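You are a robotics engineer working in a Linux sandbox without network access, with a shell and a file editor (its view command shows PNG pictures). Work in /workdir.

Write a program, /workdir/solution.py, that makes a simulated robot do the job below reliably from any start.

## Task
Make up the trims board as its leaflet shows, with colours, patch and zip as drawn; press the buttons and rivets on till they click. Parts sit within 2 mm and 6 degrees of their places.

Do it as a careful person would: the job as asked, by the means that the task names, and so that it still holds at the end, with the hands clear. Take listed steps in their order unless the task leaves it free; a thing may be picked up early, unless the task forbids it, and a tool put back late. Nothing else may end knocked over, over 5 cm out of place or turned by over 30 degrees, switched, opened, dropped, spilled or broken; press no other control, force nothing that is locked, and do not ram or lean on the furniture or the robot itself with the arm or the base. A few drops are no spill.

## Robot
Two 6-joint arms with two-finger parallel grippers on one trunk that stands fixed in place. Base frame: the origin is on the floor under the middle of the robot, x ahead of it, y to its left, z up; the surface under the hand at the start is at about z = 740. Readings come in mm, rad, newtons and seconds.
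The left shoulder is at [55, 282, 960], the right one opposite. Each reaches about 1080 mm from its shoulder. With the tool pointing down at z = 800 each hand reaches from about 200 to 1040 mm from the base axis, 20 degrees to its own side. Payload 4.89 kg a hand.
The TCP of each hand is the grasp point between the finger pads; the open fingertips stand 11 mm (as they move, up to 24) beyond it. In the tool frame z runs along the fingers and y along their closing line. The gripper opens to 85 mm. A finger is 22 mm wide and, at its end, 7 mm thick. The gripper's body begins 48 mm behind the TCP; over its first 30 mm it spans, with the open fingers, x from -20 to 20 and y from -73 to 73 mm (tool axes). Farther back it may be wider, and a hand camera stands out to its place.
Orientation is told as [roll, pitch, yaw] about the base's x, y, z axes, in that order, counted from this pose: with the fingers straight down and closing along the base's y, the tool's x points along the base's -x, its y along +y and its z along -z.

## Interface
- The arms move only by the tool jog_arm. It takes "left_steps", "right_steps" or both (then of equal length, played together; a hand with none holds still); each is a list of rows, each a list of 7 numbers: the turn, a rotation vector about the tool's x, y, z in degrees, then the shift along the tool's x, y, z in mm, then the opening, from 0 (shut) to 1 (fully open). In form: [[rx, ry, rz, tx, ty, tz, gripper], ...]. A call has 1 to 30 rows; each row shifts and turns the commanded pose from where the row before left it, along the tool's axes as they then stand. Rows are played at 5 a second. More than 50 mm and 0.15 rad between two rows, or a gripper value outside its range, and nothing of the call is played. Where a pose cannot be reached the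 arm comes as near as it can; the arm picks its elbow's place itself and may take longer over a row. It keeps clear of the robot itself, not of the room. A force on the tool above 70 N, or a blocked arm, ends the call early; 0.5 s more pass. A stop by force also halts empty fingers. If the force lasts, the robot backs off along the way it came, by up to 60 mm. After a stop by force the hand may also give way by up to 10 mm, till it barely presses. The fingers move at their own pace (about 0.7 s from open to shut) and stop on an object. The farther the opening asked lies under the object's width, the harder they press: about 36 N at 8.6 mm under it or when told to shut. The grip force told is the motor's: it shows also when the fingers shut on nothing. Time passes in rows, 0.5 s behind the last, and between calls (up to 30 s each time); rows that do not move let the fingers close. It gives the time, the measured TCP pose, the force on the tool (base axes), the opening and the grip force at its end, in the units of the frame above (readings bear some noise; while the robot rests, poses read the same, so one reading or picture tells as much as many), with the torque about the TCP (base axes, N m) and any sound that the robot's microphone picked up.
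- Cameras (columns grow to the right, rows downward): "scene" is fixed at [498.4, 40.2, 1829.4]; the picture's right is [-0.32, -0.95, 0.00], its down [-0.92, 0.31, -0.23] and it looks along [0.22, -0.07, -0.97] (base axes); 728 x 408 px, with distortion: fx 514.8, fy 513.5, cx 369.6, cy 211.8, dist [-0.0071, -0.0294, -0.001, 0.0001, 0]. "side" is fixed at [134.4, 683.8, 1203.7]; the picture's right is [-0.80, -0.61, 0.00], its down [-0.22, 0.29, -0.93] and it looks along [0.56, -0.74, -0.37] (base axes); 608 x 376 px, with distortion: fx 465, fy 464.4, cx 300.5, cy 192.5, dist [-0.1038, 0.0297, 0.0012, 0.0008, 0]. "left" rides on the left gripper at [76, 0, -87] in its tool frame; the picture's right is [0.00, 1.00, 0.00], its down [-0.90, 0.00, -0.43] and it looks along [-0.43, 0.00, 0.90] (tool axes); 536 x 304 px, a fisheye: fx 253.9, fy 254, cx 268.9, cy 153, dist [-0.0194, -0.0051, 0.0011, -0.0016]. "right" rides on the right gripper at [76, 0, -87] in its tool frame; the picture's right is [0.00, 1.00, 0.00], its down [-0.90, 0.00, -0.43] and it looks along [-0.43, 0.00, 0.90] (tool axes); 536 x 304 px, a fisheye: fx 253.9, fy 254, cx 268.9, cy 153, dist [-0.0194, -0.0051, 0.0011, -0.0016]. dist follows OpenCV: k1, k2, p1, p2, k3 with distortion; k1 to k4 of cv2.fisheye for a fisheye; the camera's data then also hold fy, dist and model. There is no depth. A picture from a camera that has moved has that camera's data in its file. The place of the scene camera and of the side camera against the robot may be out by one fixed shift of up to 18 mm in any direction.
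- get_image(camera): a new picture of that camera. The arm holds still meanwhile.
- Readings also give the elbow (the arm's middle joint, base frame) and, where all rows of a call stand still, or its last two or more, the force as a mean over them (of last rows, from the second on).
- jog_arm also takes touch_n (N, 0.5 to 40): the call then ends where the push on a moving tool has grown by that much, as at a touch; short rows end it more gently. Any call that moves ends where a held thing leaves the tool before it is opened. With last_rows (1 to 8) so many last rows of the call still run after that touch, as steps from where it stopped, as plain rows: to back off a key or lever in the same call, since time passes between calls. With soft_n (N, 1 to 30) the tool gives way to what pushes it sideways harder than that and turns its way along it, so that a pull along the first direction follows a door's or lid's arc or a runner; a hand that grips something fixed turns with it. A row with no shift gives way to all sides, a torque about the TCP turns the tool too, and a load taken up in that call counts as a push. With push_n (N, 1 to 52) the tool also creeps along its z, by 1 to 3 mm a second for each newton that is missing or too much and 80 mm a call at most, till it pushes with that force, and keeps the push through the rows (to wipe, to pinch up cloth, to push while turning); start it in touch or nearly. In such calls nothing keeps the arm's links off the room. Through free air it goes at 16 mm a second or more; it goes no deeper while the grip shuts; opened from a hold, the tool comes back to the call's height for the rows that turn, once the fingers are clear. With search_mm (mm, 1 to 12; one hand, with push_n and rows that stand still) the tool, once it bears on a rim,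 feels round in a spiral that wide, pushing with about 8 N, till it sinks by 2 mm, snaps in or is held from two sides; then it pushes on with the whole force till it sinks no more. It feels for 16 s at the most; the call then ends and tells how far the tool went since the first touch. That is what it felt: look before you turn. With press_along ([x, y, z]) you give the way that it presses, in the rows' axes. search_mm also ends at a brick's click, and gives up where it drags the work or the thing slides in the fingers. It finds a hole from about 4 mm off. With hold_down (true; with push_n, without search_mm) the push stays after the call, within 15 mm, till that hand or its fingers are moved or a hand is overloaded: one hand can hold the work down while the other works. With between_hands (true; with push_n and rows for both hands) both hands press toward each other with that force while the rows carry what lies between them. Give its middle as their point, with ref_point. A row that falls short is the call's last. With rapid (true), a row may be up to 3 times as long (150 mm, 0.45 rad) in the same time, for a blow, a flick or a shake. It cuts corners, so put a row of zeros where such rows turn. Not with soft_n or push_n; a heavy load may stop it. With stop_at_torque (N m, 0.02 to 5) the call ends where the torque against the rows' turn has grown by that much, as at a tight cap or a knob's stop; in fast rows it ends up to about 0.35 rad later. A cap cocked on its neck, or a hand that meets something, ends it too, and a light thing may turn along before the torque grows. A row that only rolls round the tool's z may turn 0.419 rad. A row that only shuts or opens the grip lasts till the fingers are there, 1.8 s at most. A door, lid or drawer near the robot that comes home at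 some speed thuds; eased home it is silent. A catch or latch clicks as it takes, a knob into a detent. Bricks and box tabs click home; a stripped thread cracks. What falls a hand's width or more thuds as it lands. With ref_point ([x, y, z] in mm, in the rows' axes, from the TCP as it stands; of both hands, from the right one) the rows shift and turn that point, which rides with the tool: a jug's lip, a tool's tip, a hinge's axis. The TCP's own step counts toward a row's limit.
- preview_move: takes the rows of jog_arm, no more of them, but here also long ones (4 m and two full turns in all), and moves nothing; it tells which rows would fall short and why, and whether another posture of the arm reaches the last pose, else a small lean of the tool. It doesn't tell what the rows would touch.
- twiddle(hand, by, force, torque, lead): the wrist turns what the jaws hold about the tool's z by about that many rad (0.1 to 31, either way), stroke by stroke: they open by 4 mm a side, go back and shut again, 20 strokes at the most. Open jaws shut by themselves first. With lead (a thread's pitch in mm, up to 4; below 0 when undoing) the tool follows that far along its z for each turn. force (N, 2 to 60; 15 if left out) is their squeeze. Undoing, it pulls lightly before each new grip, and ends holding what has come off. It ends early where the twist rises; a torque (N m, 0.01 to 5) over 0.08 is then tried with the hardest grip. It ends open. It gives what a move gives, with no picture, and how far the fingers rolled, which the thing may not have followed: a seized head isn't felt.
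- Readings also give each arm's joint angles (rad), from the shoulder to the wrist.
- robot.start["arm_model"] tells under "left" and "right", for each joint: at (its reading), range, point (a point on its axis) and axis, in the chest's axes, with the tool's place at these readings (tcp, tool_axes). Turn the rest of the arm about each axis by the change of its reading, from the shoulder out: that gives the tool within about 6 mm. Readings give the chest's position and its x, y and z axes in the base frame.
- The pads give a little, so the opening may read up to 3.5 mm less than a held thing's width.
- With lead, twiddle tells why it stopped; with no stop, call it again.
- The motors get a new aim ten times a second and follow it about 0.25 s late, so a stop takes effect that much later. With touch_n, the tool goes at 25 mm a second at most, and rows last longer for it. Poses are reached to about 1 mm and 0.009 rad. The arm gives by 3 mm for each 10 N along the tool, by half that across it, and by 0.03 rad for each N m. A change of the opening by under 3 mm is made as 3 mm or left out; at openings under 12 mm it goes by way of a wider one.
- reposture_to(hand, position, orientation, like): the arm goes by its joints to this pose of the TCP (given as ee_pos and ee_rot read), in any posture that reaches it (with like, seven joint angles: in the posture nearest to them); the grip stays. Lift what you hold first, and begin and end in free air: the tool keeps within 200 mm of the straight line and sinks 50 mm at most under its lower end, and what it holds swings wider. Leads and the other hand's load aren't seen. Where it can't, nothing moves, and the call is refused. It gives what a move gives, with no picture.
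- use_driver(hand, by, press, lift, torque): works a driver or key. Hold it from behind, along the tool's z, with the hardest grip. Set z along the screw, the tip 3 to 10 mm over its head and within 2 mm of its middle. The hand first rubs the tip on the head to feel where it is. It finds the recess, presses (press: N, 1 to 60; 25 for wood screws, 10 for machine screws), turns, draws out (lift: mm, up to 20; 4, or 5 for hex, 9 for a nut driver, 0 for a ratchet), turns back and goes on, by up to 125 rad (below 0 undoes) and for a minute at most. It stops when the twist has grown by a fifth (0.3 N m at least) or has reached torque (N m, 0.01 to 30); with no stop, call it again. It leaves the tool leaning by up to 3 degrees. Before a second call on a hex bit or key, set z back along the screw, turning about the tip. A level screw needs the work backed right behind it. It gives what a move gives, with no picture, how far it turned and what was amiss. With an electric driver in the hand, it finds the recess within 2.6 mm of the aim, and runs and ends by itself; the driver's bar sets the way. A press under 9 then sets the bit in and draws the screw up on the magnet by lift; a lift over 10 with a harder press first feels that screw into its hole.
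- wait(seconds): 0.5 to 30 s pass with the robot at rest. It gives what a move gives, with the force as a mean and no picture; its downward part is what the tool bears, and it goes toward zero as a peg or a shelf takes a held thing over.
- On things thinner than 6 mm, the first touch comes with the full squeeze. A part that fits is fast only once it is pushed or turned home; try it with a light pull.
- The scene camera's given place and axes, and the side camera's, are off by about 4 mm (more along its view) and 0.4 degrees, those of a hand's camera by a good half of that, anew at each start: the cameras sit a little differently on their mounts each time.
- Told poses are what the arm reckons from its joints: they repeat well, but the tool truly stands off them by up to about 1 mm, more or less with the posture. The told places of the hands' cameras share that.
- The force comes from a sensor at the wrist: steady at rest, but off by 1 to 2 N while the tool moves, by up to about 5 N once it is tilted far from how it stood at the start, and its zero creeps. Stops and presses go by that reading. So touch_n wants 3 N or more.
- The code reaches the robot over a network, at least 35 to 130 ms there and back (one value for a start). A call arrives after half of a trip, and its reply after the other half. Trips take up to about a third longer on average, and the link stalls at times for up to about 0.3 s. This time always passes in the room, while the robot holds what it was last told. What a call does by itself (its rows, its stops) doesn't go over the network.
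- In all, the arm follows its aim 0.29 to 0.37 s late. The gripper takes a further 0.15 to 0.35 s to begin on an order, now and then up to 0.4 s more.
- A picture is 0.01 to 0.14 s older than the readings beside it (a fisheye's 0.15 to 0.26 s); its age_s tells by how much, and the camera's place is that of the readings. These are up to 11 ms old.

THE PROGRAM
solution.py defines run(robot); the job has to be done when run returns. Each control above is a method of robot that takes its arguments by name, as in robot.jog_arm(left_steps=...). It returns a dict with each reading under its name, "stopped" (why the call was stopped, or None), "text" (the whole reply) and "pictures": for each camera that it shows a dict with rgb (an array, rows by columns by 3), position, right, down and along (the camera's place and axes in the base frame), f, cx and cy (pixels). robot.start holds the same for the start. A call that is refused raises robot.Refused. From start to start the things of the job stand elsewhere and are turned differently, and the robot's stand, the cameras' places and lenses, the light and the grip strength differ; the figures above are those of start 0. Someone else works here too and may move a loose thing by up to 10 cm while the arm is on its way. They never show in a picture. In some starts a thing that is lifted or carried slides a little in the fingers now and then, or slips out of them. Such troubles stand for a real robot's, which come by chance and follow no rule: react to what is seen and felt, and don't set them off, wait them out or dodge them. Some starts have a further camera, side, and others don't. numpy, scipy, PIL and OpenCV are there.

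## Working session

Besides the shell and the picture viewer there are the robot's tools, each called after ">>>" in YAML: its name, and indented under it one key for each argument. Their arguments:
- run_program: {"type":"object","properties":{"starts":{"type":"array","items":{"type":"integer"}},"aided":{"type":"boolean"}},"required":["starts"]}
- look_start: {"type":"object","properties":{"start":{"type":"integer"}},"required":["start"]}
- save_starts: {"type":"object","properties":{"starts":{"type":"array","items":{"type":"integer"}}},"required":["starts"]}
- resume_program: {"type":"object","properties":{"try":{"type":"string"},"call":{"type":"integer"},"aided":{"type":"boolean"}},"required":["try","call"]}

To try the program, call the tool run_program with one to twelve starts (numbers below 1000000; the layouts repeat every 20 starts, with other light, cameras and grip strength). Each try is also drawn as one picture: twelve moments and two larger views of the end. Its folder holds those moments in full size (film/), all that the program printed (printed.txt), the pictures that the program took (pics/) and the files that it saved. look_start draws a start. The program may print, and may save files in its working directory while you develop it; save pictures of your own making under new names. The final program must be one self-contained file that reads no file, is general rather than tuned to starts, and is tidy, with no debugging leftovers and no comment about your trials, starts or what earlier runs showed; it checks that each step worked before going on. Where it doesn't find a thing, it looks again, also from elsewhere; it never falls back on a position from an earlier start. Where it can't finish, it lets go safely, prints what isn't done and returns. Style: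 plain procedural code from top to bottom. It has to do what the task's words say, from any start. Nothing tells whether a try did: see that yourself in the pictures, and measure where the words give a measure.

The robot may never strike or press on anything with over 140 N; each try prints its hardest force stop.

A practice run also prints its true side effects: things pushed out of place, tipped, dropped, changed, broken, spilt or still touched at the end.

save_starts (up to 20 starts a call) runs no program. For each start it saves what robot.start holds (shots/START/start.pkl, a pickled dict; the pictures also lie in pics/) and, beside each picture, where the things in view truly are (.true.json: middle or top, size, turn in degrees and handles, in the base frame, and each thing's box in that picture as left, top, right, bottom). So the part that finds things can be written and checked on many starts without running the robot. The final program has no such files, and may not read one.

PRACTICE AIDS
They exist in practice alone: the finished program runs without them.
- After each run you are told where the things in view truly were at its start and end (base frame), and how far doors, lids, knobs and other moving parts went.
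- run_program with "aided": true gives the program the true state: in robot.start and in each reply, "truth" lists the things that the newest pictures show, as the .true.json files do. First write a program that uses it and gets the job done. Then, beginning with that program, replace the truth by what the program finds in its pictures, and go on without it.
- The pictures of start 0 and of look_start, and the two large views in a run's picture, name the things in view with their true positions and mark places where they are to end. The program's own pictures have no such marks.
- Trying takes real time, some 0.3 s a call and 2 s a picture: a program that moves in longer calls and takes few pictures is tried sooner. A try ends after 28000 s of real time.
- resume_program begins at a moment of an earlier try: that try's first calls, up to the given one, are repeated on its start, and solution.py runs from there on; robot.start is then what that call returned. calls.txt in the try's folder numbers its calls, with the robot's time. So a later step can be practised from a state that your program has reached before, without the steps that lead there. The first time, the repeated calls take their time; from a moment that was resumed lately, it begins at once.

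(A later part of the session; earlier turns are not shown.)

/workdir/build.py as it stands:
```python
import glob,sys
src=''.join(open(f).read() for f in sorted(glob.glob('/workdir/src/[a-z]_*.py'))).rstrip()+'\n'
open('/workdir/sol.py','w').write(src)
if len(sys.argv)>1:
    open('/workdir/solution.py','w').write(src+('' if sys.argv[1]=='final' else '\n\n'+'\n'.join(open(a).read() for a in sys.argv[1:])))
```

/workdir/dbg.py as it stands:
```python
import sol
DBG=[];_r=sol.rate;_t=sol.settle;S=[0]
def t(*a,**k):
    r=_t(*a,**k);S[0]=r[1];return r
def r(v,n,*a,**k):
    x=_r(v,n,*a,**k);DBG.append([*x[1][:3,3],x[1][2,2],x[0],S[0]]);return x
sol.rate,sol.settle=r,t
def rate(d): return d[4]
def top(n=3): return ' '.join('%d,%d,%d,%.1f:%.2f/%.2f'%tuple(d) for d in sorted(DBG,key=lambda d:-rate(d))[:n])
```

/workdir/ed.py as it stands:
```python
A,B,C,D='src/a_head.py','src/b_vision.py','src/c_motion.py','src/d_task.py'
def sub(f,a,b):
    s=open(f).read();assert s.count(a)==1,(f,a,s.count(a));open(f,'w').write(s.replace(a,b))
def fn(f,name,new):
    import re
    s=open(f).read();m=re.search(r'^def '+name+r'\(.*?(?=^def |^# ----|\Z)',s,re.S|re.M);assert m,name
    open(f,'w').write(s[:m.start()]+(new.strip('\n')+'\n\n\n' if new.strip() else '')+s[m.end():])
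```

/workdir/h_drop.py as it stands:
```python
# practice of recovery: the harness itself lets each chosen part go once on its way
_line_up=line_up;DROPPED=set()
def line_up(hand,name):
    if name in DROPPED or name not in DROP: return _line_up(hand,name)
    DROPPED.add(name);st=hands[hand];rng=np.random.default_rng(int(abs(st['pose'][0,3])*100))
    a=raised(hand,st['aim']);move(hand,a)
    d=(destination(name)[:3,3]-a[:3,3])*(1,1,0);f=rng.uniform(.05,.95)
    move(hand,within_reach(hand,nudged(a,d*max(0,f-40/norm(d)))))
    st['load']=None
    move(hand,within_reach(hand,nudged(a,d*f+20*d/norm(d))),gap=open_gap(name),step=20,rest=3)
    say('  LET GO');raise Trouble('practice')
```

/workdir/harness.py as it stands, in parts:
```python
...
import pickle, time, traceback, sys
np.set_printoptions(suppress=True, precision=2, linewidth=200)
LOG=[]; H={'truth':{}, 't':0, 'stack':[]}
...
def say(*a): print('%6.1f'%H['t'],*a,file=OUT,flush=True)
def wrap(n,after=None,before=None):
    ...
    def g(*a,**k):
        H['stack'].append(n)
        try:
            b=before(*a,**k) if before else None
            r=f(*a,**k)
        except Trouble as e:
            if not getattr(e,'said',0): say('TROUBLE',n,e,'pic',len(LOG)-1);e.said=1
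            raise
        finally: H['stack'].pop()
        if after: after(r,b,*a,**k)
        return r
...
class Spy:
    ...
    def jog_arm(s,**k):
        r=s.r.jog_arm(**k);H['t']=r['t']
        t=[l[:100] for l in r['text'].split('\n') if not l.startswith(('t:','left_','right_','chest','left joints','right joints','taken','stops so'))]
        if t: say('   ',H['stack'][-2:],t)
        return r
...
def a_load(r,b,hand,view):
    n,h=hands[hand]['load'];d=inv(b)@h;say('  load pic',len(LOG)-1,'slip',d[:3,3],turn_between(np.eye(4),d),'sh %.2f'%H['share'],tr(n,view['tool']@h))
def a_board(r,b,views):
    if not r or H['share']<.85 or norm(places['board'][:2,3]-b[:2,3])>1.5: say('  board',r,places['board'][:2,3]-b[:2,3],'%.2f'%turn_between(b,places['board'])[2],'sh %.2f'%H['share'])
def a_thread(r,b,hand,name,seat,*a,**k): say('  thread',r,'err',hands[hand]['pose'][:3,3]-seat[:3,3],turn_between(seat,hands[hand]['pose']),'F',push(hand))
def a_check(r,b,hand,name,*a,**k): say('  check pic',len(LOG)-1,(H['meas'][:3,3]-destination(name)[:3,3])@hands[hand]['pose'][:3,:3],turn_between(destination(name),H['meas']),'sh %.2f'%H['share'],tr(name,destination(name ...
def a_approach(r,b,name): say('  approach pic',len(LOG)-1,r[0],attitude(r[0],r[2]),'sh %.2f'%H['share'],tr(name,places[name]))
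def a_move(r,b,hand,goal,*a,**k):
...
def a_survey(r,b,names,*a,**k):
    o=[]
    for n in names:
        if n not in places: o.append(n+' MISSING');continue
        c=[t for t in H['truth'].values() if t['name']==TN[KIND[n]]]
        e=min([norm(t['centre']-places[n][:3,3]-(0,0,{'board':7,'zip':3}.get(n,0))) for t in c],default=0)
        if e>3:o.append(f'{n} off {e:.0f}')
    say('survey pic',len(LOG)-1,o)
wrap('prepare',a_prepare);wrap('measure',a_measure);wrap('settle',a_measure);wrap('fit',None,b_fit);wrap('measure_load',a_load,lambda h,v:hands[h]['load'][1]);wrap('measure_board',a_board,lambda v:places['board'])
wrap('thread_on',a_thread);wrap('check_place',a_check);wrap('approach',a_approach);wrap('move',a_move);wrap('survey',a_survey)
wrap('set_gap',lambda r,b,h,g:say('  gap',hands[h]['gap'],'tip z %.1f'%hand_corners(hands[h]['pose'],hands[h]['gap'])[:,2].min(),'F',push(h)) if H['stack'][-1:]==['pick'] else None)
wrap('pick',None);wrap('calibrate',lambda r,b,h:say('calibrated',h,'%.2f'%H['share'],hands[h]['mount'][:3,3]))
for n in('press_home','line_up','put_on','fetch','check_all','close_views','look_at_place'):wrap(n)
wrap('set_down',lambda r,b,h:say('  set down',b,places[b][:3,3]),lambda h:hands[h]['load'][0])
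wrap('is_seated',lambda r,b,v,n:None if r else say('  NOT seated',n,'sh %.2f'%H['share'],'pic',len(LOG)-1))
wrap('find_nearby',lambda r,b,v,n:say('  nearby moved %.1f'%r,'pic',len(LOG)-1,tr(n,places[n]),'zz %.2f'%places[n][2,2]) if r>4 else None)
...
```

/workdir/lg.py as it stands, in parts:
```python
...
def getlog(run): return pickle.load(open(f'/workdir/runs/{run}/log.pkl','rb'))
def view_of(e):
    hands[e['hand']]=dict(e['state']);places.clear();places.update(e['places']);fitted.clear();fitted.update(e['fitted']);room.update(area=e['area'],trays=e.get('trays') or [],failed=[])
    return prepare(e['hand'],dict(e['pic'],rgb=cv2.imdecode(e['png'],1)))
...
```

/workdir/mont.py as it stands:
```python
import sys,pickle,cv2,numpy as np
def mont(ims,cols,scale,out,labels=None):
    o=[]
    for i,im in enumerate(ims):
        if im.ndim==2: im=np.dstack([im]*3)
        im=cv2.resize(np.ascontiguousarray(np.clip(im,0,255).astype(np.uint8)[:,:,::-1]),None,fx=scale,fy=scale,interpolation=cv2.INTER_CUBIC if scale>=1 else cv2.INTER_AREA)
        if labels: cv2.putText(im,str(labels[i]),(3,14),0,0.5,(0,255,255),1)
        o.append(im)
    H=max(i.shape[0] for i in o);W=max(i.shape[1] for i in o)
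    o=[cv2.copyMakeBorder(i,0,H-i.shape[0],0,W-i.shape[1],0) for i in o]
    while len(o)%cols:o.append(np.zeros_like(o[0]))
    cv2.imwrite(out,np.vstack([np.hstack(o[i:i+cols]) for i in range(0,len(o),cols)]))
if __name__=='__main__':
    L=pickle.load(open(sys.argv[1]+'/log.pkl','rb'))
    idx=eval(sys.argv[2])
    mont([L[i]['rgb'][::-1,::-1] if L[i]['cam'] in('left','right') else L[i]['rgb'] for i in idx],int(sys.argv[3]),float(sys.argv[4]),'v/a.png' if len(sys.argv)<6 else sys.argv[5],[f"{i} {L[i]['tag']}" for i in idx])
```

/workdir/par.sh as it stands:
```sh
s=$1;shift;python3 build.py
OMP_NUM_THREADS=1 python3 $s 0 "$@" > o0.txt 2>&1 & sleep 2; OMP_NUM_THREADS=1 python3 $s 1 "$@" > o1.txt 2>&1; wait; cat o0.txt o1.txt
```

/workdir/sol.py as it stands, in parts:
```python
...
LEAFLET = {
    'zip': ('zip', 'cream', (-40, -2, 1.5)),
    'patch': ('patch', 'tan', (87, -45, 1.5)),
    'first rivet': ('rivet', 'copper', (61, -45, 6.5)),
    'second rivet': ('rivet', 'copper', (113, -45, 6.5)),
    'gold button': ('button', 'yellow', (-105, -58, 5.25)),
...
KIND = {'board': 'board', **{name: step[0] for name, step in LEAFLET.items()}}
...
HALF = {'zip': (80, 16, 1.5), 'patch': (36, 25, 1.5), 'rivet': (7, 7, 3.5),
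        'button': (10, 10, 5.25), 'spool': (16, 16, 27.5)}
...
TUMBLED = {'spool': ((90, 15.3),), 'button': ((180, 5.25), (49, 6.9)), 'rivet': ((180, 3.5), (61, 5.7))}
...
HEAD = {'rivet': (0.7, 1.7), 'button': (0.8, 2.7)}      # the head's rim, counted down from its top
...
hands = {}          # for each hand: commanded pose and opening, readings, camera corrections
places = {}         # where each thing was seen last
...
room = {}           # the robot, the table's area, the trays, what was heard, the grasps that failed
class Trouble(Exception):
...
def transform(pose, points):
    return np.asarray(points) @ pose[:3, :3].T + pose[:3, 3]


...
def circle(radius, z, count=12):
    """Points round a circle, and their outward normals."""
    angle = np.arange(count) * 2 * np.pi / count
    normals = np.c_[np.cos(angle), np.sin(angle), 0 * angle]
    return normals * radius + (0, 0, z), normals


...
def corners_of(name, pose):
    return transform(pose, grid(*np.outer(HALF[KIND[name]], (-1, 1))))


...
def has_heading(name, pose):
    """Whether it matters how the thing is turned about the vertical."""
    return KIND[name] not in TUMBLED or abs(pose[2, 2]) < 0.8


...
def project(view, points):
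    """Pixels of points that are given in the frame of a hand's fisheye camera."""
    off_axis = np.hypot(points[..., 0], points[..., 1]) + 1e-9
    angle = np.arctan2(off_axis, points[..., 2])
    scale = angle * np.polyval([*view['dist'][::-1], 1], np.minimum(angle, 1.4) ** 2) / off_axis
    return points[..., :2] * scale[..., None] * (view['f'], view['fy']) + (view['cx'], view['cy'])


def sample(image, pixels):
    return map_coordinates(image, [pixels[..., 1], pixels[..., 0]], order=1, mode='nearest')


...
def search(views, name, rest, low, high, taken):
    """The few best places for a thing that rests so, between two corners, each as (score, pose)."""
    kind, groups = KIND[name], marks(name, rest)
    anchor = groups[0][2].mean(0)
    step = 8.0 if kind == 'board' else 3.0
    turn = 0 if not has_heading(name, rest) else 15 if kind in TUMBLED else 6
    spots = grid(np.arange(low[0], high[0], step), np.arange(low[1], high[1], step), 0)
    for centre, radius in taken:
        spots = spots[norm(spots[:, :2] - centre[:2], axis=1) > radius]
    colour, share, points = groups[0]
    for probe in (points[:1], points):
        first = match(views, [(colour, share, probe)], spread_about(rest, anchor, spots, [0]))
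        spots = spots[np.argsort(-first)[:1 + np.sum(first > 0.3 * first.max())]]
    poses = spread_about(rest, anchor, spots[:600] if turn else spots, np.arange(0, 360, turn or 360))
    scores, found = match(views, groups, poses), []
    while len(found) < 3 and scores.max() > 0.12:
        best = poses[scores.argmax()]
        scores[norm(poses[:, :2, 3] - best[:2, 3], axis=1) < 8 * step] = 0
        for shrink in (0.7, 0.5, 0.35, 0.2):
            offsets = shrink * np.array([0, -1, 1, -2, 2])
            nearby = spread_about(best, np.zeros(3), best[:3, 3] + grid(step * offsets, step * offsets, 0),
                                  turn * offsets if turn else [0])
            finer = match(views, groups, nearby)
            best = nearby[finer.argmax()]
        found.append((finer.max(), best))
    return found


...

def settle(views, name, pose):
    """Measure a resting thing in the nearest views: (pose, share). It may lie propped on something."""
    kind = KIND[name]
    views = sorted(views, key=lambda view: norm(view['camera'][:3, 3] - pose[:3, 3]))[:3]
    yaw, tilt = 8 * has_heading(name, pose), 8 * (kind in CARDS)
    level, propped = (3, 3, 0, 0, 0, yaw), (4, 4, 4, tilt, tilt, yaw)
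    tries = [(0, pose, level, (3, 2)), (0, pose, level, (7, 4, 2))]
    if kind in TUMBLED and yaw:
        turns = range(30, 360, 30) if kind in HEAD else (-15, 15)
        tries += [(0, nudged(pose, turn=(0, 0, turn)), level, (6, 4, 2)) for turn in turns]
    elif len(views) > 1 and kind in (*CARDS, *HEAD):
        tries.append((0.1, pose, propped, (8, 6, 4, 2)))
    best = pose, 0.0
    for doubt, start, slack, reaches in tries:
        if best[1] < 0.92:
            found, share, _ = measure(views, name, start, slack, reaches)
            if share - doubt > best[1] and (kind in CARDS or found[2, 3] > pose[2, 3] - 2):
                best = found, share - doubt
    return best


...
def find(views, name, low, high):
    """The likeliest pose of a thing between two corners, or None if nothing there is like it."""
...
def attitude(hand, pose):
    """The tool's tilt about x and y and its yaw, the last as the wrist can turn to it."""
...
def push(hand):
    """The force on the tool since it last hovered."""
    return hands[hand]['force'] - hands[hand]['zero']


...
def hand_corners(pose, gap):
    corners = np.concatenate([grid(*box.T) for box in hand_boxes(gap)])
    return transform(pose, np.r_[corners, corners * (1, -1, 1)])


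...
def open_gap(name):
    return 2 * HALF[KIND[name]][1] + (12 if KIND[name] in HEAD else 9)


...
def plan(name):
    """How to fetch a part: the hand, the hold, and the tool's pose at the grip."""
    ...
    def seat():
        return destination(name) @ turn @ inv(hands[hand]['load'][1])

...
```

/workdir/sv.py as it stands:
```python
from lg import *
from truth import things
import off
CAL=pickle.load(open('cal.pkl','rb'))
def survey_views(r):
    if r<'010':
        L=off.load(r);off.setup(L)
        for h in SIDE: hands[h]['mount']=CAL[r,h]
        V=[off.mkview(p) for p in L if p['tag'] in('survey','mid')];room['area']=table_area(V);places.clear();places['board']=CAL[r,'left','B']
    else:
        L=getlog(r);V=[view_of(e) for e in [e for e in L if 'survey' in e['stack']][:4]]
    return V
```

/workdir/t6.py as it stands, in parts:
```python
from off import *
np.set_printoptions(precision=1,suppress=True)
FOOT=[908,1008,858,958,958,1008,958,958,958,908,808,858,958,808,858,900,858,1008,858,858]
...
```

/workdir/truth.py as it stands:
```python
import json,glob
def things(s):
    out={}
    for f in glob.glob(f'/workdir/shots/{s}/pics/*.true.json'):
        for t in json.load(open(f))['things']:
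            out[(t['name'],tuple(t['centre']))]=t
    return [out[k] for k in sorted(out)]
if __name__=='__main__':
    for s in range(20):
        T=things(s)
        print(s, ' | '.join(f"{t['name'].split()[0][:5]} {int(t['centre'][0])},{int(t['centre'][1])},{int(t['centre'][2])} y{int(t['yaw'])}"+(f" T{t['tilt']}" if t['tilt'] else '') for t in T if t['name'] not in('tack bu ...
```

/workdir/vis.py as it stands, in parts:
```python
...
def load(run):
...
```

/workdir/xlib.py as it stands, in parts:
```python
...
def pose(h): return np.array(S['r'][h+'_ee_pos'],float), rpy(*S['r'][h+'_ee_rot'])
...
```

View /workdir/v/a.png

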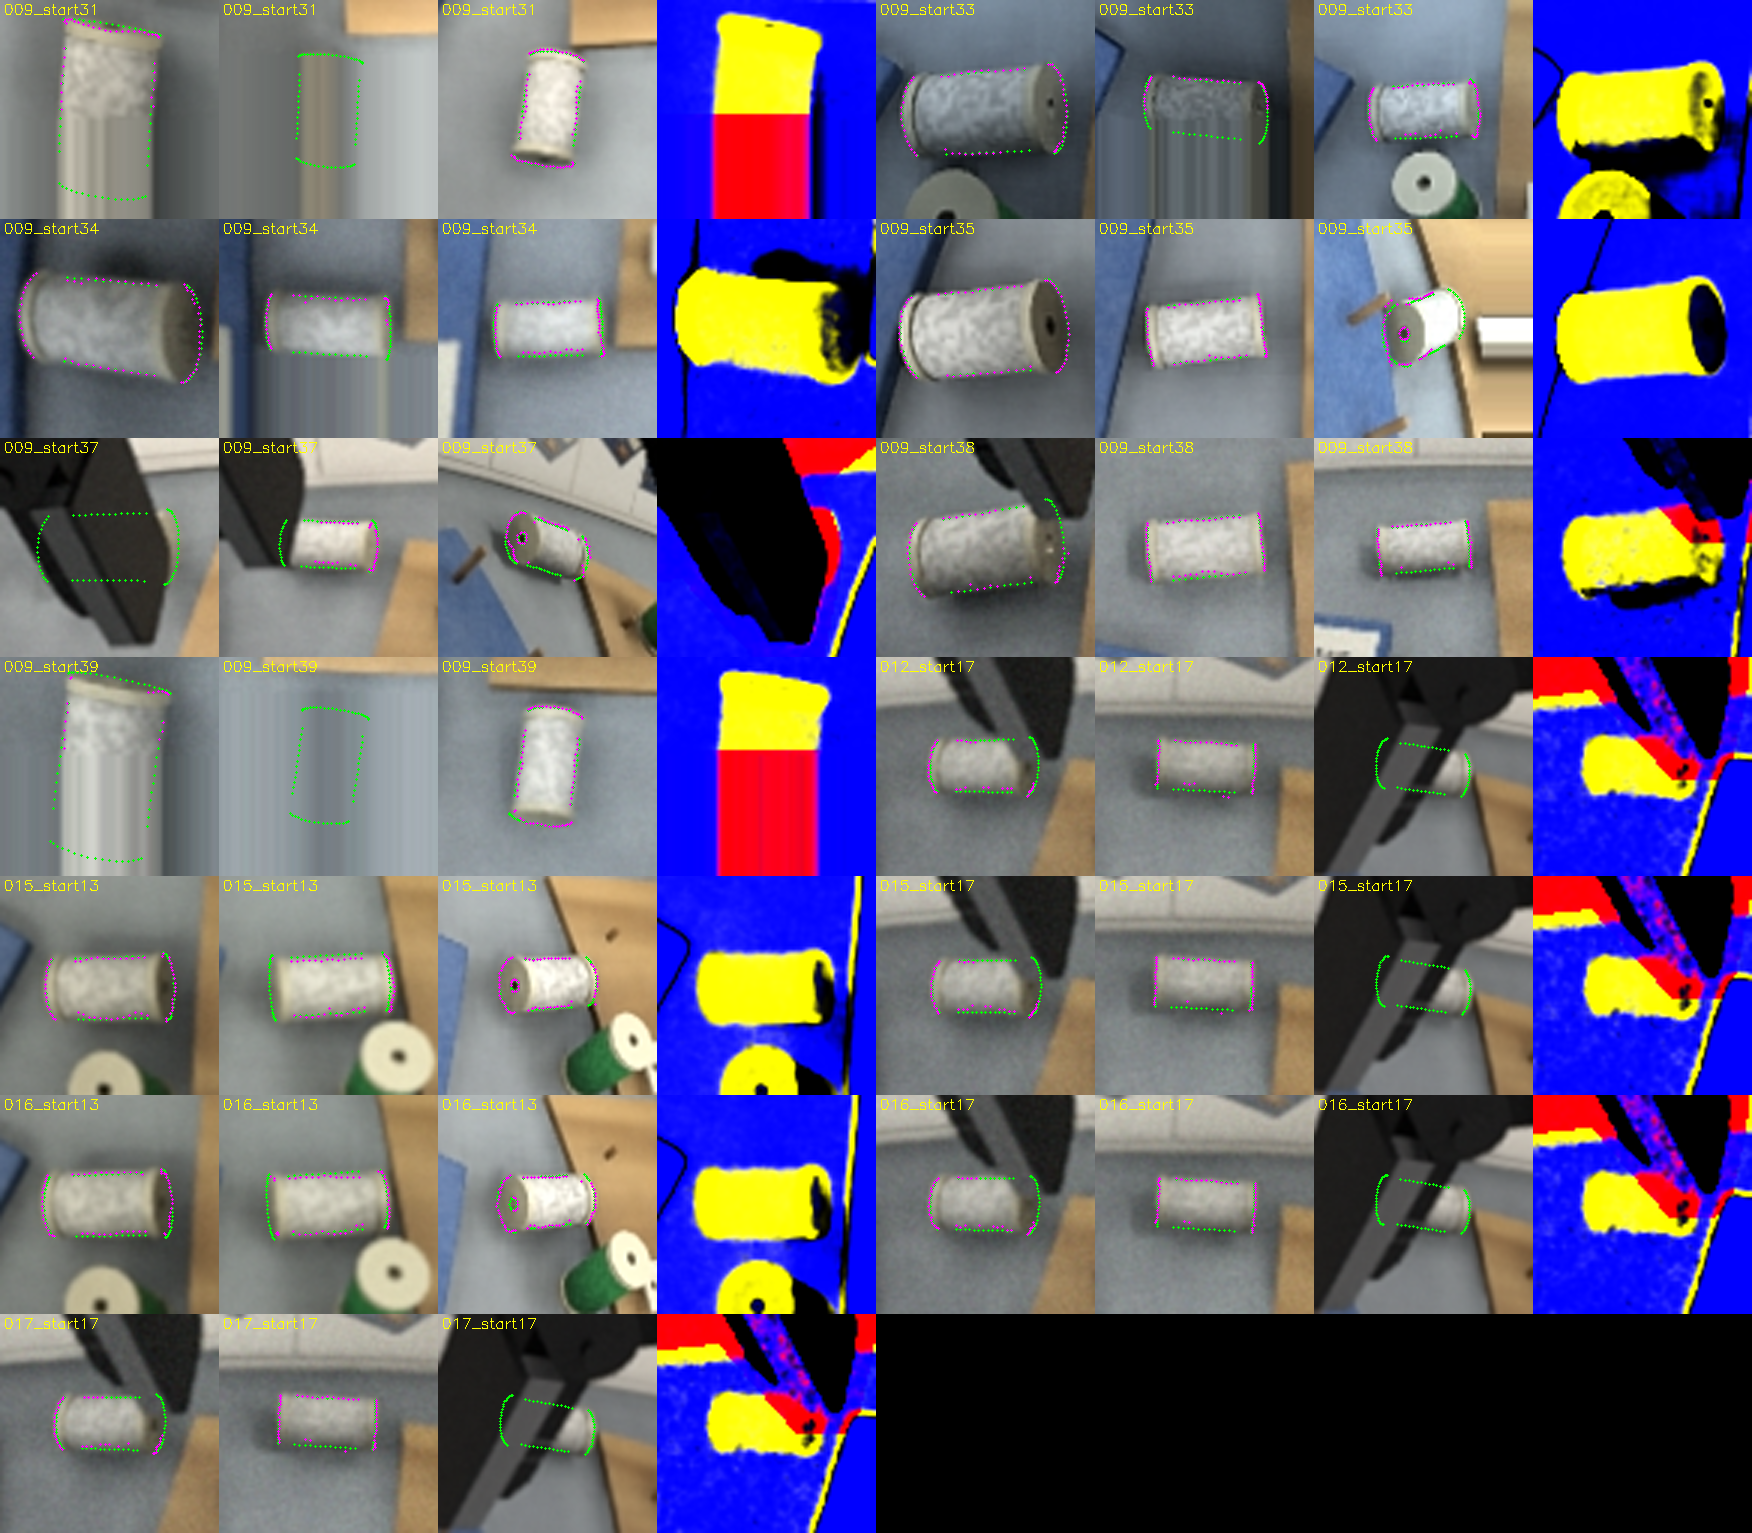

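```bash
cd /workdir && python3 - <<'E'
from ed import *
sub(B,'''    step = 8.0 if kind == 'board' else 3.0
    turn = 0 if not has_heading(name, rest) else 15 if kind in TUMBLED else 6
''','''    turn = 0 if not has_heading(name, rest) else 15 if kind in TUMBLED else 6
    step = {'board': 8.0, 'spool': 6.0}.get(kind, 3.0) if turn else 3.0
''')
sub(B,"spots[:600] if turn else spots","spots[:1000] if turn else spots")
sub(B,"axis=1) < 8 * step] = 0","axis=1) < 15 + 3 * step] = 0")
sub(B,"for shrink in (0.7, 0.5, 0.35, 0.2):","for shrink in (0.6, 0.4, 0.25, 0.15):")
sub(B,'''    views = sorted(views, key=lambda view: norm(view['camera'][:3, 3] - pose[:3, 3]))[:3]
''','''    views = sorted(views, key=lambda view: -sight(view, pose))[:3]
''')
sub(B,'''def settle(views, name, pose):
    """Measure a resting thing in the nearest views''','''def sight(view, pose):
    """How well a view shows a spot: the clearer and the nearer, the better."""
    points = transform(inv(view['camera']), circle(15, 0)[0] + pose[:3, 3])
    return sample(view['clear'], project(view, points)).mean() / norm(points[0]) ** 2


def settle(views, name, pose):
    """Measure a resting thing in the best views''')
E
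cat > t13.py <<'E'
from sv import *
from dbg import *
for r,n,T in pickle.load(open('lying.pkl','rb'))[int(sys.argv[1])::2]:
    V=survey_views(r);places['zip']=find(V,'zip',*room['area']);del DBG[:];t0=time.time();P=find(V,n,*room['area'])
    if P is None or norm((P-T)[:3,3])>4 or max(map(rate,DBG))<.6: print(r,n,T[:3,3],None if P is None else (P-T)[:3,3],top(),'%.0fs'%(time.time()-t0))
E
time bash par.sh t13.py
```

```text
015_start13 white spool [ 623.  -111.   755.3] [0.912 0.492 0.   ] 623,-110,755,0.0:0.59/0.69 621,-114,763,0.0:0.46/0.57 813,-328,763,0.0:0.34/0.65 6s
015_start17 white spool [ 949.  -112.   755.3] [-1.096 -0.386  0.   ] 947,-112,755,0.0:0.60/0.77 941,-112,763,0.0:0.34/0.47 639,492,763,0.0:0.15/0.34 6s
009_start37 white spool [ 949.  -112.   755.3] None 942,-87,763,0.0:0.36/0.44 918,-223,763,0.0:0.34/0.54 948,-87,755,0.0:0.23/0.31 8s
012_start17 white spool [ 949.  -112.   755.3] [-0.539 -0.554  0.   ] 948,-112,755,0.0:0.58/0.71 940,-112,763,0.0:0.37/0.51 641,482,755,0.0:0.15/0.21 6s
016_start17 white spool [ 949.  -112.   755.3] [ 0.094 -0.42   0.   ] 949,-112,755,0.0:0.57/0.72 942,-113,763,0.0:0.31/0.46 641,483,755,0.0:0.16/0.23 6s
017_start17 white spool [ 949.  -112.   755.3] [ 0.218 -0.518 -0.   ] 949,-112,755,0.0:0.58/0.79 940,-112,763,0.0:0.35/0.47 639,493,763,0.0:0.14/0.32 7s
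real	1m31.393s
user	2m55.656s
sys	0m1.311s
```

```bash
cd /workdir && cat > h_which.py <<'E'
DROP=set(LEAFLET)
_fit=fit
def fit(name,*a,**k):
    if KIND[name] not in HEAD: _fit(name,*a,**k)
def check_all(): pass
E
python3 - <<'E'
s=open('/workdir/harness.py').read()
s=s.replace("if t: say('   ',H['stack'][-2:],t)","t=[l[:60] for l in t if not l.startswith('heard') and not('as much as' in l and H['stack'][-2] in('set_down','thread_on'))]\n        if t: say('   ',H['stack'][-2:],t)")
s=s.replace("d=inv(b)@h;say(","d=inv(b)@h\n    if norm(d[:3,3])>1.2 or H['share']<.5:say(")
s=s.replace("def a_thread(r,b,hand,name,seat,*a,**k): say(","def a_thread(r,b,hand,name,seat,*a,**k):\n    if not r or norm(hands[hand]['pose'][:2,3]-seat[:2,3])>1: say(")
s=s.replace("def a_check(r,b,hand,name,*a,**k): say(","def a_check(r,b,hand,name,*a,**k):\n    if H['share']<.7: say(")
s=s.replace("    say('survey pic'","    if o: say('survey pic'")
s=s.replace("None if r else say('  NOT seated'","None if r or H['share']<.3 else say('  NOT seated'")
s=s.replace("if H['stack'][-1:]==['pick'] else None","if H['stack'][-1:]==['pick'] and (push(h)[2]>3 or abs(hands[h]['gap']-2*HALF[KIND[H['name']]][1])>1.5) else None")
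s=s.replace("say('calibrated',h,'%.2f'%H['share'],hands[h]['mount'][:3,3])","say('calibrated',h,'%.2f'%H['share']) if H['share']<.95 else 0")
s=s.replace("attitude(r[0],r[2]),'sh %.2f'%H['share'],","attitude(r[0],r[2]).round(),")
s=s.replace("if not getattr(e,'said',0):","if not getattr(e,'said',0) and str(e)!='practice':")
s=s.replace("precision=2","precision=1")
open('/workdir/harness.py','w').write(s)
E
python3 build.py harness.py h_which.py h_drop.py; python3 -c "import solution"
```

```text
(no output)
```

>>> run_program:
  starts: [11,14,19]
  aided: true

```text
start 11: the program ran to its end; ended at 545 s after 293 calls; force stops 0; side effects: none; picture: runs/018_start11/film.png
truly, at the start (base frame, mm): trims board middle [693.0, 31.0, 761.0], turned -112.0 degrees; sample spool middle [583.0, -273.0, 755.0], turned -90.0 degrees; sample spool middle [586.0, -167.0, 755.0], turned -94.0 degrees; sample spool middle [820.0, -356.0, 775.0], turned -162.0 degrees; waist patch middle [646.0, 287.0, 758.0], turned -89.0 degrees; zip card middle [687.0, -271.0, 761.0], turned -87.0 degrees; tack button middle [740.0, 313.0, 761.0], turned -89.0 degrees; tack button middle [739.0, 413.0, 761.0], turned -89.0 degrees; tack button middle [741.0, 263.0, 761.0], turned -89.0 degrees; tack button middle [739.0, 363.0, 761.0], turned -89.0 degrees; patch rivet middle [644.0, 412.0, 759.0], turned -89.0 degrees; patch rivet middle [644.0, 367.0, 759.0], turned -89.0 degrees; spool board middle [732.0, -268.0, 750.0], turned -87.0 degrees; button board middle [685.0, 337.0, 749.0], turned -89.0 degrees; trims board leaflet middle [954.0, -195.0, 873.0], turned -90.0 degrees; tension bar leaflet middle [954.0, 245.0, 873.0], turned -90.0 degrees
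truly, at the end (base frame, mm): trims board middle [693.0, 31.0, 761.0], turned -112.0 degrees; sample spool middle [583.0, -273.0, 755.0], turned -90.0 degrees; sample spool middle [586.0, -167.0, 755.0], turned -94.0 degrees; sample spool middle [820.0, -356.0, 775.0], turned -162.0 degrees; waist patch middle [632.0, 171.0, 751.0], turned -95.0 degrees; zip card middle [706.0, 69.0, 758.0], turned -112.0 degrees; tack button middle [740.0, 313.0, 761.0], turned -89.0 degrees; tack button middle [739.0, 413.0, 761.0], turned -89.0 degrees; tack button middle [741.0, 263.0, 761.0], turned -89.0 degrees; tack button middle [739.0, 363.0, 761.0], turned -89.0 degrees; patch rivet middle [644.0, 412.0, 759.0], turned -89.0 degrees; patch rivet middle [644.0, 367.0, 759.0], turned -89.0 degrees; button board middle [685.0, 337.0, 749.0], turned -89.0 degrees; spool board middle [732.0, -268.0, 750.0], turned -87.0 degrees
Looking again: practice.
Looking again: practice.
Looking again: no hand can take the patch where it is.
Looking again: no hand can take the patch where it is.
Looking again: no hand can take the patch where it is.
Looking again: no hand can take the patch where it is.
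Looking again: no hand can take the patch where it is.
Looking again: no hand can take the patch where it is.
Looking again: no hand can take the patch where it is.
Stopped: the patch could not be put on.
Not done: patch, first rivet, second rivet, gold button, silver button, black button, red button, yellow spool, white spool, green spool

start 14: the program ran to its end; ended at 1608 s after 848 calls; force stops 0; side effects: none; picture: runs/018_start14/film.png
truly, at the start (base frame, mm): trims board middle [677.0, -30.0, 761.0], turned -178.0 degrees; sample spool middle [824.0, -338.0, 775.0], turned 175.0 degrees; sample spool middle [636.0, -165.0, 755.0], turned -178.0 degrees; sample spool middle [766.0, -450.0, 755.0], turned 9.0 degrees; waist patch middle [666.0, 207.0, 758.0], turned -98.0 degrees; zip card middle [685.0, -300.0, 761.0], turned -90.0 degrees; tack button middle [764.0, 218.0, 761.0], turned -98.0 degrees; tack button middle [778.0, 317.0, 761.0], turned -98.0 degrees; tack button middle [756.0, 168.0, 761.0], turned -98.0 degrees; tack button middle [771.0, 267.0, 761.0], turned -98.0 degrees; patch rivet middle [684.0, 331.0, 759.0], turned -98.0 degrees; patch rivet middle [678.0, 286.0, 759.0], turned -98.0 degrees; spool board middle [730.0, -300.0, 750.0], turned -90.0 degrees; trims board leaflet middle [954.0, -245.0, 873.0], turned -90.0 degrees; button board middle [713.0, 251.0, 749.0], turned -98.0 degrees
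truly, at the end (base frame, mm): 
Looking again: practice.
Looking again: the fingers missed the zip.
Looking again: practice.
Looking again: practice.
Looking again: practice.
Looking again: the right hand lost its part.
Looking again: the green spool will not stand straight.
Looking again: the right hand lost its part.
Looking again: practice.
Looking again: the right hand lost its part.
Looking again: the green spool is nowhere to be seen.
Looking again: the green spool is nowhere to be seen.
Looking again: the green spool is nowhere to be seen.
Stopped: the green spool could not be put on.
Not done: first rivet, second rivet, gold button, silver button, black button, red button, green spool

start 19: the program ran to its end; ended at 1409 s after 711 calls; force stops 0; side effects: none; picture: runs/018_start19/film.png
truly, at the start (base frame, mm): trims board middle [670.0, -35.0, 761.0], turned 87.0 degrees; sample spool middle [586.0, -351.0, 755.0], turned -86.0 degrees; sample spool middle [585.0, -232.0, 755.0], turned -95.0 degrees; sample spool middle [781.0, -305.0, 775.0], turned -93.0 degrees; waist patch middle [661.0, 206.0, 758.0], turned -71.0 degrees; zip card middle [686.0, -300.0, 761.0], turned -93.0 degrees; tack button middle [743.0, 259.0, 761.0], turned -71.0 degrees; tack button middle [711.0, 354.0, 761.0], turned -71.0 degrees; tack button middle [759.0, 212.0, 761.0], turned -71.0 degrees; tack button middle [727.0, 307.0, 761.0], turned -71.0 degrees; patch rivet middle [621.0, 324.0, 759.0], turned -71.0 degrees; patch rivet middle [636.0, 281.0, 759.0], turned -71.0 degrees; button board middle [683.0, 266.0, 749.0], turned -71.0 degrees; tension bar leaflet middle [954.0, 195.0, 873.0], turned -90.0 degrees; spool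 board middle [731.0, -303.0, 750.0], turned -93.0 degrees
truly, at the end (base frame, mm): trims board middle [670.0, -35.0, 761.0], turned 87.0 degrees; sample spool middle [607.0, -129.0, 781.0], turned -152.0 degrees; sample spool middle [611.0, -71.0, 781.0], turned -145.0 degrees; sample spool middle [614.0, -13.0, 781.0], turned 134.0 degrees; waist patch middle [720.0, 49.0, 755.0], turned 87.0 degrees; zip card middle [670.0, -75.0, 758.0], turned 87.0 degrees; tack button middle [743.0, 259.0, 761.0], turned -71.0 degrees; tack button middle [711.0, 354.0, 761.0], turned -71.0 degrees; tack button middle [759.0, 212.0, 761.0], turned -71.0 degrees; tack button middle [727.0, 307.0, 761.0], turned -71.0 degrees; patch rivet middle [621.0, 324.0, 759.0], turned -71.0 degrees; patch rivet middle [636.0, 281.0, 759.0], turned -71.0 degrees; button board middle [683.0, 266.0, 749.0], turned -71.0 degrees; spool board middle [731.0, -303.0, 750.0], turned -93.0 degrees
Looking again: practice.
Looking again: practice.
Looking again: the fingers missed the patch.
Looking again: practice.
Looking again: the yellow spool will not stand straight.
Looking again: the yellow spool will not stand straight.
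Looking again: practice.
Looking again: practice.
Not done: first rivet, second rivet, gold button, silver button, black button, red button
```

```bash
cd /workdir; for f in runs/018*/dev.txt; do echo $f; cut -c1-130 $f | head -70; done
```

```text
runs/018_start11/dev.txt
  55.1 == zip
  74.0   approach pic 15 right [ 0.  0. 94.] true-est [0.1 0.6 2.5] z 761.0 tilt 0
  84.0   LET GO
  92.5    new place zip card [689.0, -241.0, 761.0] -87.0 0
 129.2   approach pic 24 right [ 0.  0. 93.] true-est [-0.1 -0.   2.5] z 761.0 tilt 0
 154.5    new place zip card [706.0, 69.0, 758.0] -112.0 0
 154.5 == patch
 170.7   approach pic 29 left [  0.   0. -89.] true-est [ 0.1  0.8 -0.5] z 758.0 tilt 0
 181.1   LET GO
 189.0    new place waist patch [632.0, 171.0, 751.0] -95.0 15
 238.5 TROUBLE approach no hand can take the patch where it is pic 43
 280.1 TROUBLE approach no hand can take the patch where it is pic 53
 324.2 TROUBLE approach no hand can take the patch where it is pic 63
 388.3 TROUBLE approach no hand can take the patch where it is pic 77
 430.9 TROUBLE approach no hand can take the patch where it is pic 87
 479.7 TROUBLE approach no hand can take the patch where it is pic 97
 540.9 TROUBLE approach no hand can take the patch where it is pic 111
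 540.9 TROUBLE fit the patch could not be put on pic 111
 544.8 END cpu 121 pics 112 ['black button', 'first rivet', 'gold button', 'green spool', 'patch', 'red button', 'second rivet', '
runs/018_start14/dev.txt
  53.7 == zip
  75.7   approach pic 15 right [ 0.  0. 90.] true-est [ 0.  -0.2  2.5] z 761.0 tilt 0
  87.5   LET GO
  91.1    new place zip card [708.0, -129.0, 758.0] -77.0 4
 146.1   approach pic 26 right [  0.   0. -77.] true-est [-0.3 -0.7  2.9] z 758.0 tilt 4
 150.1   gap 22.5 tip z 758.9 F [-11.2  -5.7  20.3]
 152.2   gap 41.6 tip z 759.9 F [-0.1 -0.3  0.4]
 152.2 TROUBLE pick the fingers missed the zip pic 26
 156.5    new place zip card [712.0, -128.0, 758.0] -74.0 4
 184.2 survey pic 37 ['zip off 4', 'white spool off 8']
 219.3   nearby moved 6.6 pic 39 true-est [ 2.1 -5.7  2.5] z 758.0 tilt 4 zz 1.00
 226.7   approach pic 39 right [  4.  -0. 106.] true-est [ 0.5 -0.2  2.8] z 758.0 tilt 4
 252.5    new place zip card [717.0, -27.0, 758.0] -178.0 0
 252.5 == patch
 267.9   approach pic 44 left [  0.   0. -98.] true-est [-0.3  0.3 -0.5] z 758.0 tilt 0
 278.0   LET GO
 281.8    new place waist patch [631.0, 122.0, 741.0] -102.0 0
 299.8 survey pic 51 ['silver button off 10']
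 336.1   approach pic 55 left [   0.    0. -102.] true-est [-0.1 -0.5 -0.5] z 741.0 tilt 0
 340.1   gap 50.0 tip z 740.5 F [0.7 2.  6.4]
 360.6    new place waist patch [589.0, 11.0, 755.0] -177.0 0
 360.6 == yellow spool
 375.1   approach pic 60 right [0. 0. 0.] true-est [-0.2 -0.2 -0.5] z 775.0 tilt 0
 386.3   LET GO
 387.9    new place sample spool [794.0, -158.0, 767.0] -174.0 0
 436.8   approach pic 69 right [ 0.  0. -0.] true-est [ 0.2 -0.4 -0.5] z 767.0 tilt 0
 462.2    new place sample spool [778.0, -83.0, 781.0] 168.0 0
 462.2 == white spool
 473.8   approach pic 74 right [-25.  -1. -88.] true-est [-0.6 -0.3 -0.3] z 755.0 tilt 90
 501.1   set down white spool [ 532.  -200.   767.5]
 507.5    new place sample spool [532.0, -200.0, 767.0] -116.0 0
 511.9   approach pic 77 right [ 0.  0. -0.] true-est [-0.3 -0.1 -0.5] z 767.0 tilt 0
 522.4   LET GO
 524.7    new place sample spool [518.0, -266.0, 755.0] -41.0 90
 585.1   approach pic 90 right [ 19. -17.  49.] true-est [-0.2 -0.4 -0.3] z 755.0 tilt 90
 609.4   set down white spool [ 532.  -200.   767.5]
 614.0    new place sample spool [530.0, -197.0, 755.0] -144.0 90
 622.3   approach pic 93 right [-20. -15. -54.] true-est [ 0.1 -0.  -0.3] z 755.0 tilt 90
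 646.8   set down white spool [ 532.  -200.   767.5]
 651.4   nearby moved 5.1 pic 95 true-est [ 0.1 -0.  -0.3] z 755.0 tilt 90 zz 0.00
 659.8   approach pic 96 right [-20. -15. -54.] true-est [ 0.3  0.1 -0.3] z 755.0 tilt 90
 684.4   set down white spool [ 532.  -250.   767.5]
 689.0    new place sample spool [530.0, -248.0, 755.0] -148.0 90
 697.5   approach pic 99 right [-21. -13. -59.] true-est [-0.2  0.3 -0.3] z 755.0 tilt 90
 724.0   set down white spool [ 532.  -250.   767.5]
 734.9   approach pic 102 right [ 0.  0. -0.] 
 762.1    new place sample spool [719.0, -86.0, 781.0] -170.0 180
 762.1 == green spool
 773.2   approach pic 107 right [-25.  -4. -81.] true-est [ 0.2  0.1 -0.3] z 755.0 tilt 90
 798.1   set down green spool [ 512.  -175.   767.5]
 802.7    new place sample spool [510.0, -173.0, 755.0] 40.0 90
 811.4   approach pic 110 right [-19. -16. -51.] true-est [-0.1 -0.4 -0.3] z 755.0 tilt 90
 819.2     ['pick', 'move'] ['stopped in row 5 (right hand): the held thing left the tool;']
 819.2 TROUBLE move the right hand lost its part pic 110
 823.5    new place sample spool [512.0, -175.0, 755.0] 40.0 90
 864.5    new place sample spool [589.0, -209.0, 755.0] 42.0 90
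 864.5   nearby moved 85.2 pic 119 true-est [-0.6  0.8 -0.3] z 755.0 tilt 90 zz 0.00
 874.5   approach pic 121 right [-19. -17. -48.] true-est [-0.2 -0.3 -0.3] z 755.0 tilt 90
 898.9   set down green spool [ 532.  -200.   767.5]
 912.5   approach pic 124 right [-20. -15. -54.] true-est [ 0.  -0.4 -0.3] z 755.0 tilt 90
 936.8   set down green spool [ 512.  -175.   767.5]
 950.0   approach pic 127 right [-19. -16. -51.] true-est [-0.3 -0.2 -0.3] z 755.0 tilt 90
 974.8   set down green spool [ 532.  -225.   767.5]
 979.6    new place sample spool [530.0, -221.0, 755.0] 33.0 90
 979.6   nearby moved 4.6 pic 129 true-est [ 0.2 -0.  -0.3] z 755.0 tilt 90 zz 0.00
 988.4   approach pic 130 right [-21. -14. -57.] true-est [ 0.2  0.1 -0.3] z 755.0 tilt 90
1013.0   set down green spool [ 532.  -225.   767.5]
1026.7   approach pic 133 right [-21. -14. -56.] true-est [ 0.5 -0.6 -0.3] z 755.0 tilt 90
1051.3   set down green spool [ 532.  -200.   767.5]
1051.3 TROUBLE fetch the green spool will not stand straight pic 134
runs/018_start19/dev.txt
  56.0 == zip
  81.1   approach pic 15 right [ 0.  0. 88.] true-est [1.  0.2 2.5] z 761.0 tilt 0
  91.8   LET GO
  95.4    new place zip card [685.0, -287.0, 761.0] -92.0 0
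 137.4   approach pic 24 right [ 0.  0. 88.] true-est [ 1.1 -0.4  2.5] z 761.0 tilt 0
 167.0    new place zip card [670.0, -75.0, 758.0] 87.0 0
 167.0 == patch
 182.9   approach pic 29 left [  0.   0. -72.] true-est [ 0.1  0.9 -0.5] z 758.0 tilt 0
 193.8   LET GO
 196.9    new place waist patch [673.0, 166.0, 752.0] -82.0 16
 272.0   approach pic 44 left [  0.  -0. -82.] true-est [ 0.7  0.2 -0.7] z 752.0 tilt 16
 297.1   set down patch [528.  150.  741.5]
 301.5    new place waist patch [528.0, 150.0, 741.0] 56.0 0
 315.5   approach pic 49 left [ 1.  1. 56.] true-est [ 0.3 -0.1 -1. ] z 741.0 tilt 0
 319.8   gap 41.5 tip z 741.4 F [ 0.  -0.7 12.1]
 322.0   gap 59.5 tip z 745.3 F [ 0.   0.3 -0.4]
 322.0 TROUBLE pick the fingers missed the patch pic 49
 326.4    new place waist patch [526.0, 152.0, 741.0] 56.0 0
 385.1   approach pic 60 left [ 0.  0. 56.] true-est [ 0.1  0.1 -0.5] z 741.0 tilt 0
 389.7   gap 50.0 tip z 740.1 F [-1.3  0.6  5.1]
 410.9    new place waist patch [720.0, 49.0, 755.0] 87.0 0
 410.9 == yellow spool
 425.5   approach pic 65 right [  2. -25.   4.] true-est [ 1.5 -0.4 -0.3] z 755.0 tilt 90
 451.9   set down yellow spool [ 508.  -150.   767.5]
 458.8    new place sample spool [509.0, -150.0, 767.0] 105.0 0
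 464.3   approach pic 68 right [0. 0. 0.] true-est [ 1.3 -0.1 -0.5] z 767.0 tilt 0
 475.6   LET GO
 477.6    new place sample spool [521.0, -142.0, 755.0] 69.0 90
 496.7 survey pic 75 ['yellow spool off 3']
 519.8   approach pic 77 right [ -9. -23. -21.] true-est [ 1.7  0.3 -0.3] z 755.0 tilt 90
 544.3   set down yellow spool [ 508.  -150.   767.5]
 549.1    new place sample spool [507.0, -147.0, 755.0] 42.0 90
 558.1   approach pic 80 right [-19. -17. -49.] true-est [ 1.5  0.4 -0.3] z 755.0 tilt 90
 584.2   set down yellow spool [ 508.  -150.   767.5]
 598.3   approach pic 83 right [-19. -17. -48.] true-est [ 1.1  0.2 -0.3] z 755.0 tilt 90
 623.8   set down yellow spool [ 508.  -150.   767.5]
 637.6   approach pic 86 right [-19. -16. -49.] true-est [ 1.5  0.5 -0.3] z 755.0 tilt 90
 664.0   set down yellow spool [ 508.  -150.   767.5]
 677.8   approach pic 89 right [-19. -16. -49.] true-est [ 1.1  0.5 -0.3] z 755.0 tilt 90
 703.9   set down yellow spool [ 508.  -150.   767.5]
 703.9 TROUBLE fetch the yellow spool will not stand straight pic 90
 765.2   approach pic 103 right [-19. -17. -49.] true-est [ 1.9 -0.3 -0.3] z 755.0 tilt 90
 790.9   set down yellow spool [ 508.  -150.   767.5]
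 805.1   approach pic 106 right [-19. -17. -49.] true-est [ 1.7  0.5 -0.3] z 755.0 tilt 90
 830.5   set down yellow spool [ 508.  -150.   767.5]
 844.3   approach pic 109 right [-19. -16. -49.] true-est [ 1.6  0.2 -0.3] z 755.0 tilt 90
 870.5   set down yellow spool [ 508.  -150.   767.5]
 884.8   approach pic 112 right [-19. -17. -49.] true-est [ 1.6  0.2 -0.3] z 755.0 tilt 90
 910.6   set down yellow spool [ 508.  -150.   767.5]
 924.8   approach pic 115 right [-19. -17. -49.] true-est [ 1.4 -0.1 -0.3] z 755.0 tilt 90
 950.8   set down yellow spool [ 508.  -150.   767.5]
 950.8 TROUBLE fetch the yellow spool will not stand straight pic 116
1004.7   approach pic 125 right [-19. -16. -49.] true-est [ 0.7  0.1 -0.3] z 755.0 tilt 90
1031.4   set down yellow spool [ 508.  -150.   767.5]
1043.7   approach pic 128 right [0. 0. 0.] true-est [ 1.5  0.4 -0.5] z 767.0 tilt 0
1074.2    new place sample spool [607.0, -129.0, 781.0] -152.0 0
1074.2 == white spool
1087.7   approach pic 133 right [ -2. -25.  -5.] true-est [ 1.1  0.2 -0.3] z 755.0 tilt 90
1113.5   set down white spool [ 528.  -200.   767.5]
1120.2    new place sample spool [529.0, -201.0, 767.0] 100.0 0
1125.7   approach pic 136 right [ 0.  0. -0.] true-est [ 1.7  0.  -0.5] z 767.0 tilt 0
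1137.2   LET GO
1139.0    new place sample spool [555.0, -237.0, 755.0] 115.0 90
1177.0   approach pic 145 right [ 11. -23.  25.] true-est [ 1.5  0.  -0.3] z 755.0 tilt 90
1203.7   set down white spool [ 528.  -225.   767.5]
1210.5    new place sample spool [529.0, -226.0, 767.0] -12.0 0
1215.7   approach pic 148 right [ 0.  0. -0.] true-est [ 1.9 -0.3 -0.5] z 767.0 tilt 0
1245.7    new place sample spool [611.0, -71.0, 781.0] -145.0 0
1245.7 == green spool
1257.0   approach pic 153 right [ 0.  0. -0.] true-est [ 1.3 -0.1 -0.5] z 775.0 tilt 0
```

```bash
cd /workdir && sed -n '71,100p' runs/018_start14/dev.txt | cut -c1-130; grep -E " 3(1[0-9]|2[0-3])\.[0-9] s" runs/018_start19/calls.txt; cat > t.py <<'E'
from lg import *
for r,i,n in (('018_start19',50,'patch'),('018_start14',27,'zip'),('018_start11',44,'patch')):
    L=getlog(r)
    for e in L[:i+1]: hands[e['hand']]=dict(e['state'])
    view_of(L[i]);P=places[n];print(r,P[:3,3],P[:3,2],'on board',transform(inv(places['board']),corners_of(n,P))[::2].round())
    try:
        h,hold,tool=plan(n);print(hold[:3,3],tool[:3,3],hand_corners(tool,open_gap(n))[:,2].min())
    except Trouble as t: print(t)
E
python3 t.py
```

```text
1097.1   approach pic 143 right [-20. -15. -54.] true-est [-0.1 -0.4 -0.3] z 755.0 tilt 90
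1121.6   set down green spool [ 512.  -175.   767.5]
1134.7   approach pic 146 right [-19. -16. -51.] true-est [ 0.1 -0.1 -0.3] z 755.0 tilt 90
1159.6   set down green spool [ 532.  -200.   767.5]
1172.8   approach pic 149 right [-21. -14. -55.] true-est [ 0.2 -0.4 -0.3] z 755.0 tilt 90
1189.5     ['set_down', 'move'] ['stopped in row 5 (right hand): the held thing left the tool;']
1189.5 TROUBLE move the right hand lost its part pic 150
1194.0    new place sample spool [546.0, -170.0, 755.0] -46.0 90
1241.2   approach pic 163 right [ 17. -18.  44.] true-est [-0.5 -0.9 -0.3] z 755.0 tilt 90
1267.2   set down green spool [ 532.  -200.   767.5]
1278.2   approach pic 166 right [0. 0. 0.] true-est [ 0.  -0.1 -0.5] z 767.0 tilt 0
1288.7   LET GO
1290.6    new place sample spool [582.0, -282.0, 755.0] -10.0 90
1334.7   approach pic 175 right [25. -4. 80.] true-est [ 0.4  0.  -0.3] z 755.0 tilt 90
1348.8     ['set_down', 'move'] ['stopped in row 9 (right hand): the held thing left the tool;']
1348.8 TROUBLE move the right hand lost its part pic 176
1424.5 survey pic 195 ['green spool MISSING']
1511.0 survey pic 214 ['green spool MISSING']
1598.4 survey pic 233 ['green spool MISSING']
1598.4 TROUBLE fit the green spool could not be put on pic 233
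1608.2 END cpu 256 pics 234 ['black button', 'first rivet', 'gold button', 'green spool', 'red button', 'second rivet', 'silver bu
156 312.1 s jog_arm
157 313.7 s jog_arm
158 313.8 s get_image
159 315.5 s jog_arm
160 318.1 s jog_arm
161 319.8 s jog_arm
162 322.0 s jog_arm
163 323.4 s jog_arm
018_start19 [527.69 150.06 742.04] [ 0.03 -0.01  1.  ] on board [[133. 149. -14.]
 [158. 192. -13.]
 [195. 113. -14.]
 [220. 156. -13.]]
[ 0.    0.   17.68] [528.15 149.82 759.71] 739.4540271581286
018_start14 [ 708.27 -128.32  755.07] [ 0.04 -0.06  1.  ] on board [[  4.  24.   6.]
 [-28.  18.   5.]
 [-28. 181.  -6.]
 [-59. 174.  -7.]]
[ 0.    0.   20.04] [ 708.27 -128.32  775.11] 753.1720335118084
018_start11 [632.38 171.25 750.3 ] [-0.24  0.11  0.96] on board [[-135. -141.  -15.]
 [-150.  -95.   -2.]
 [ -66. -121.   -8.]
 [ -81.  -75.    4.]]
no hand can take the patch where it is
```

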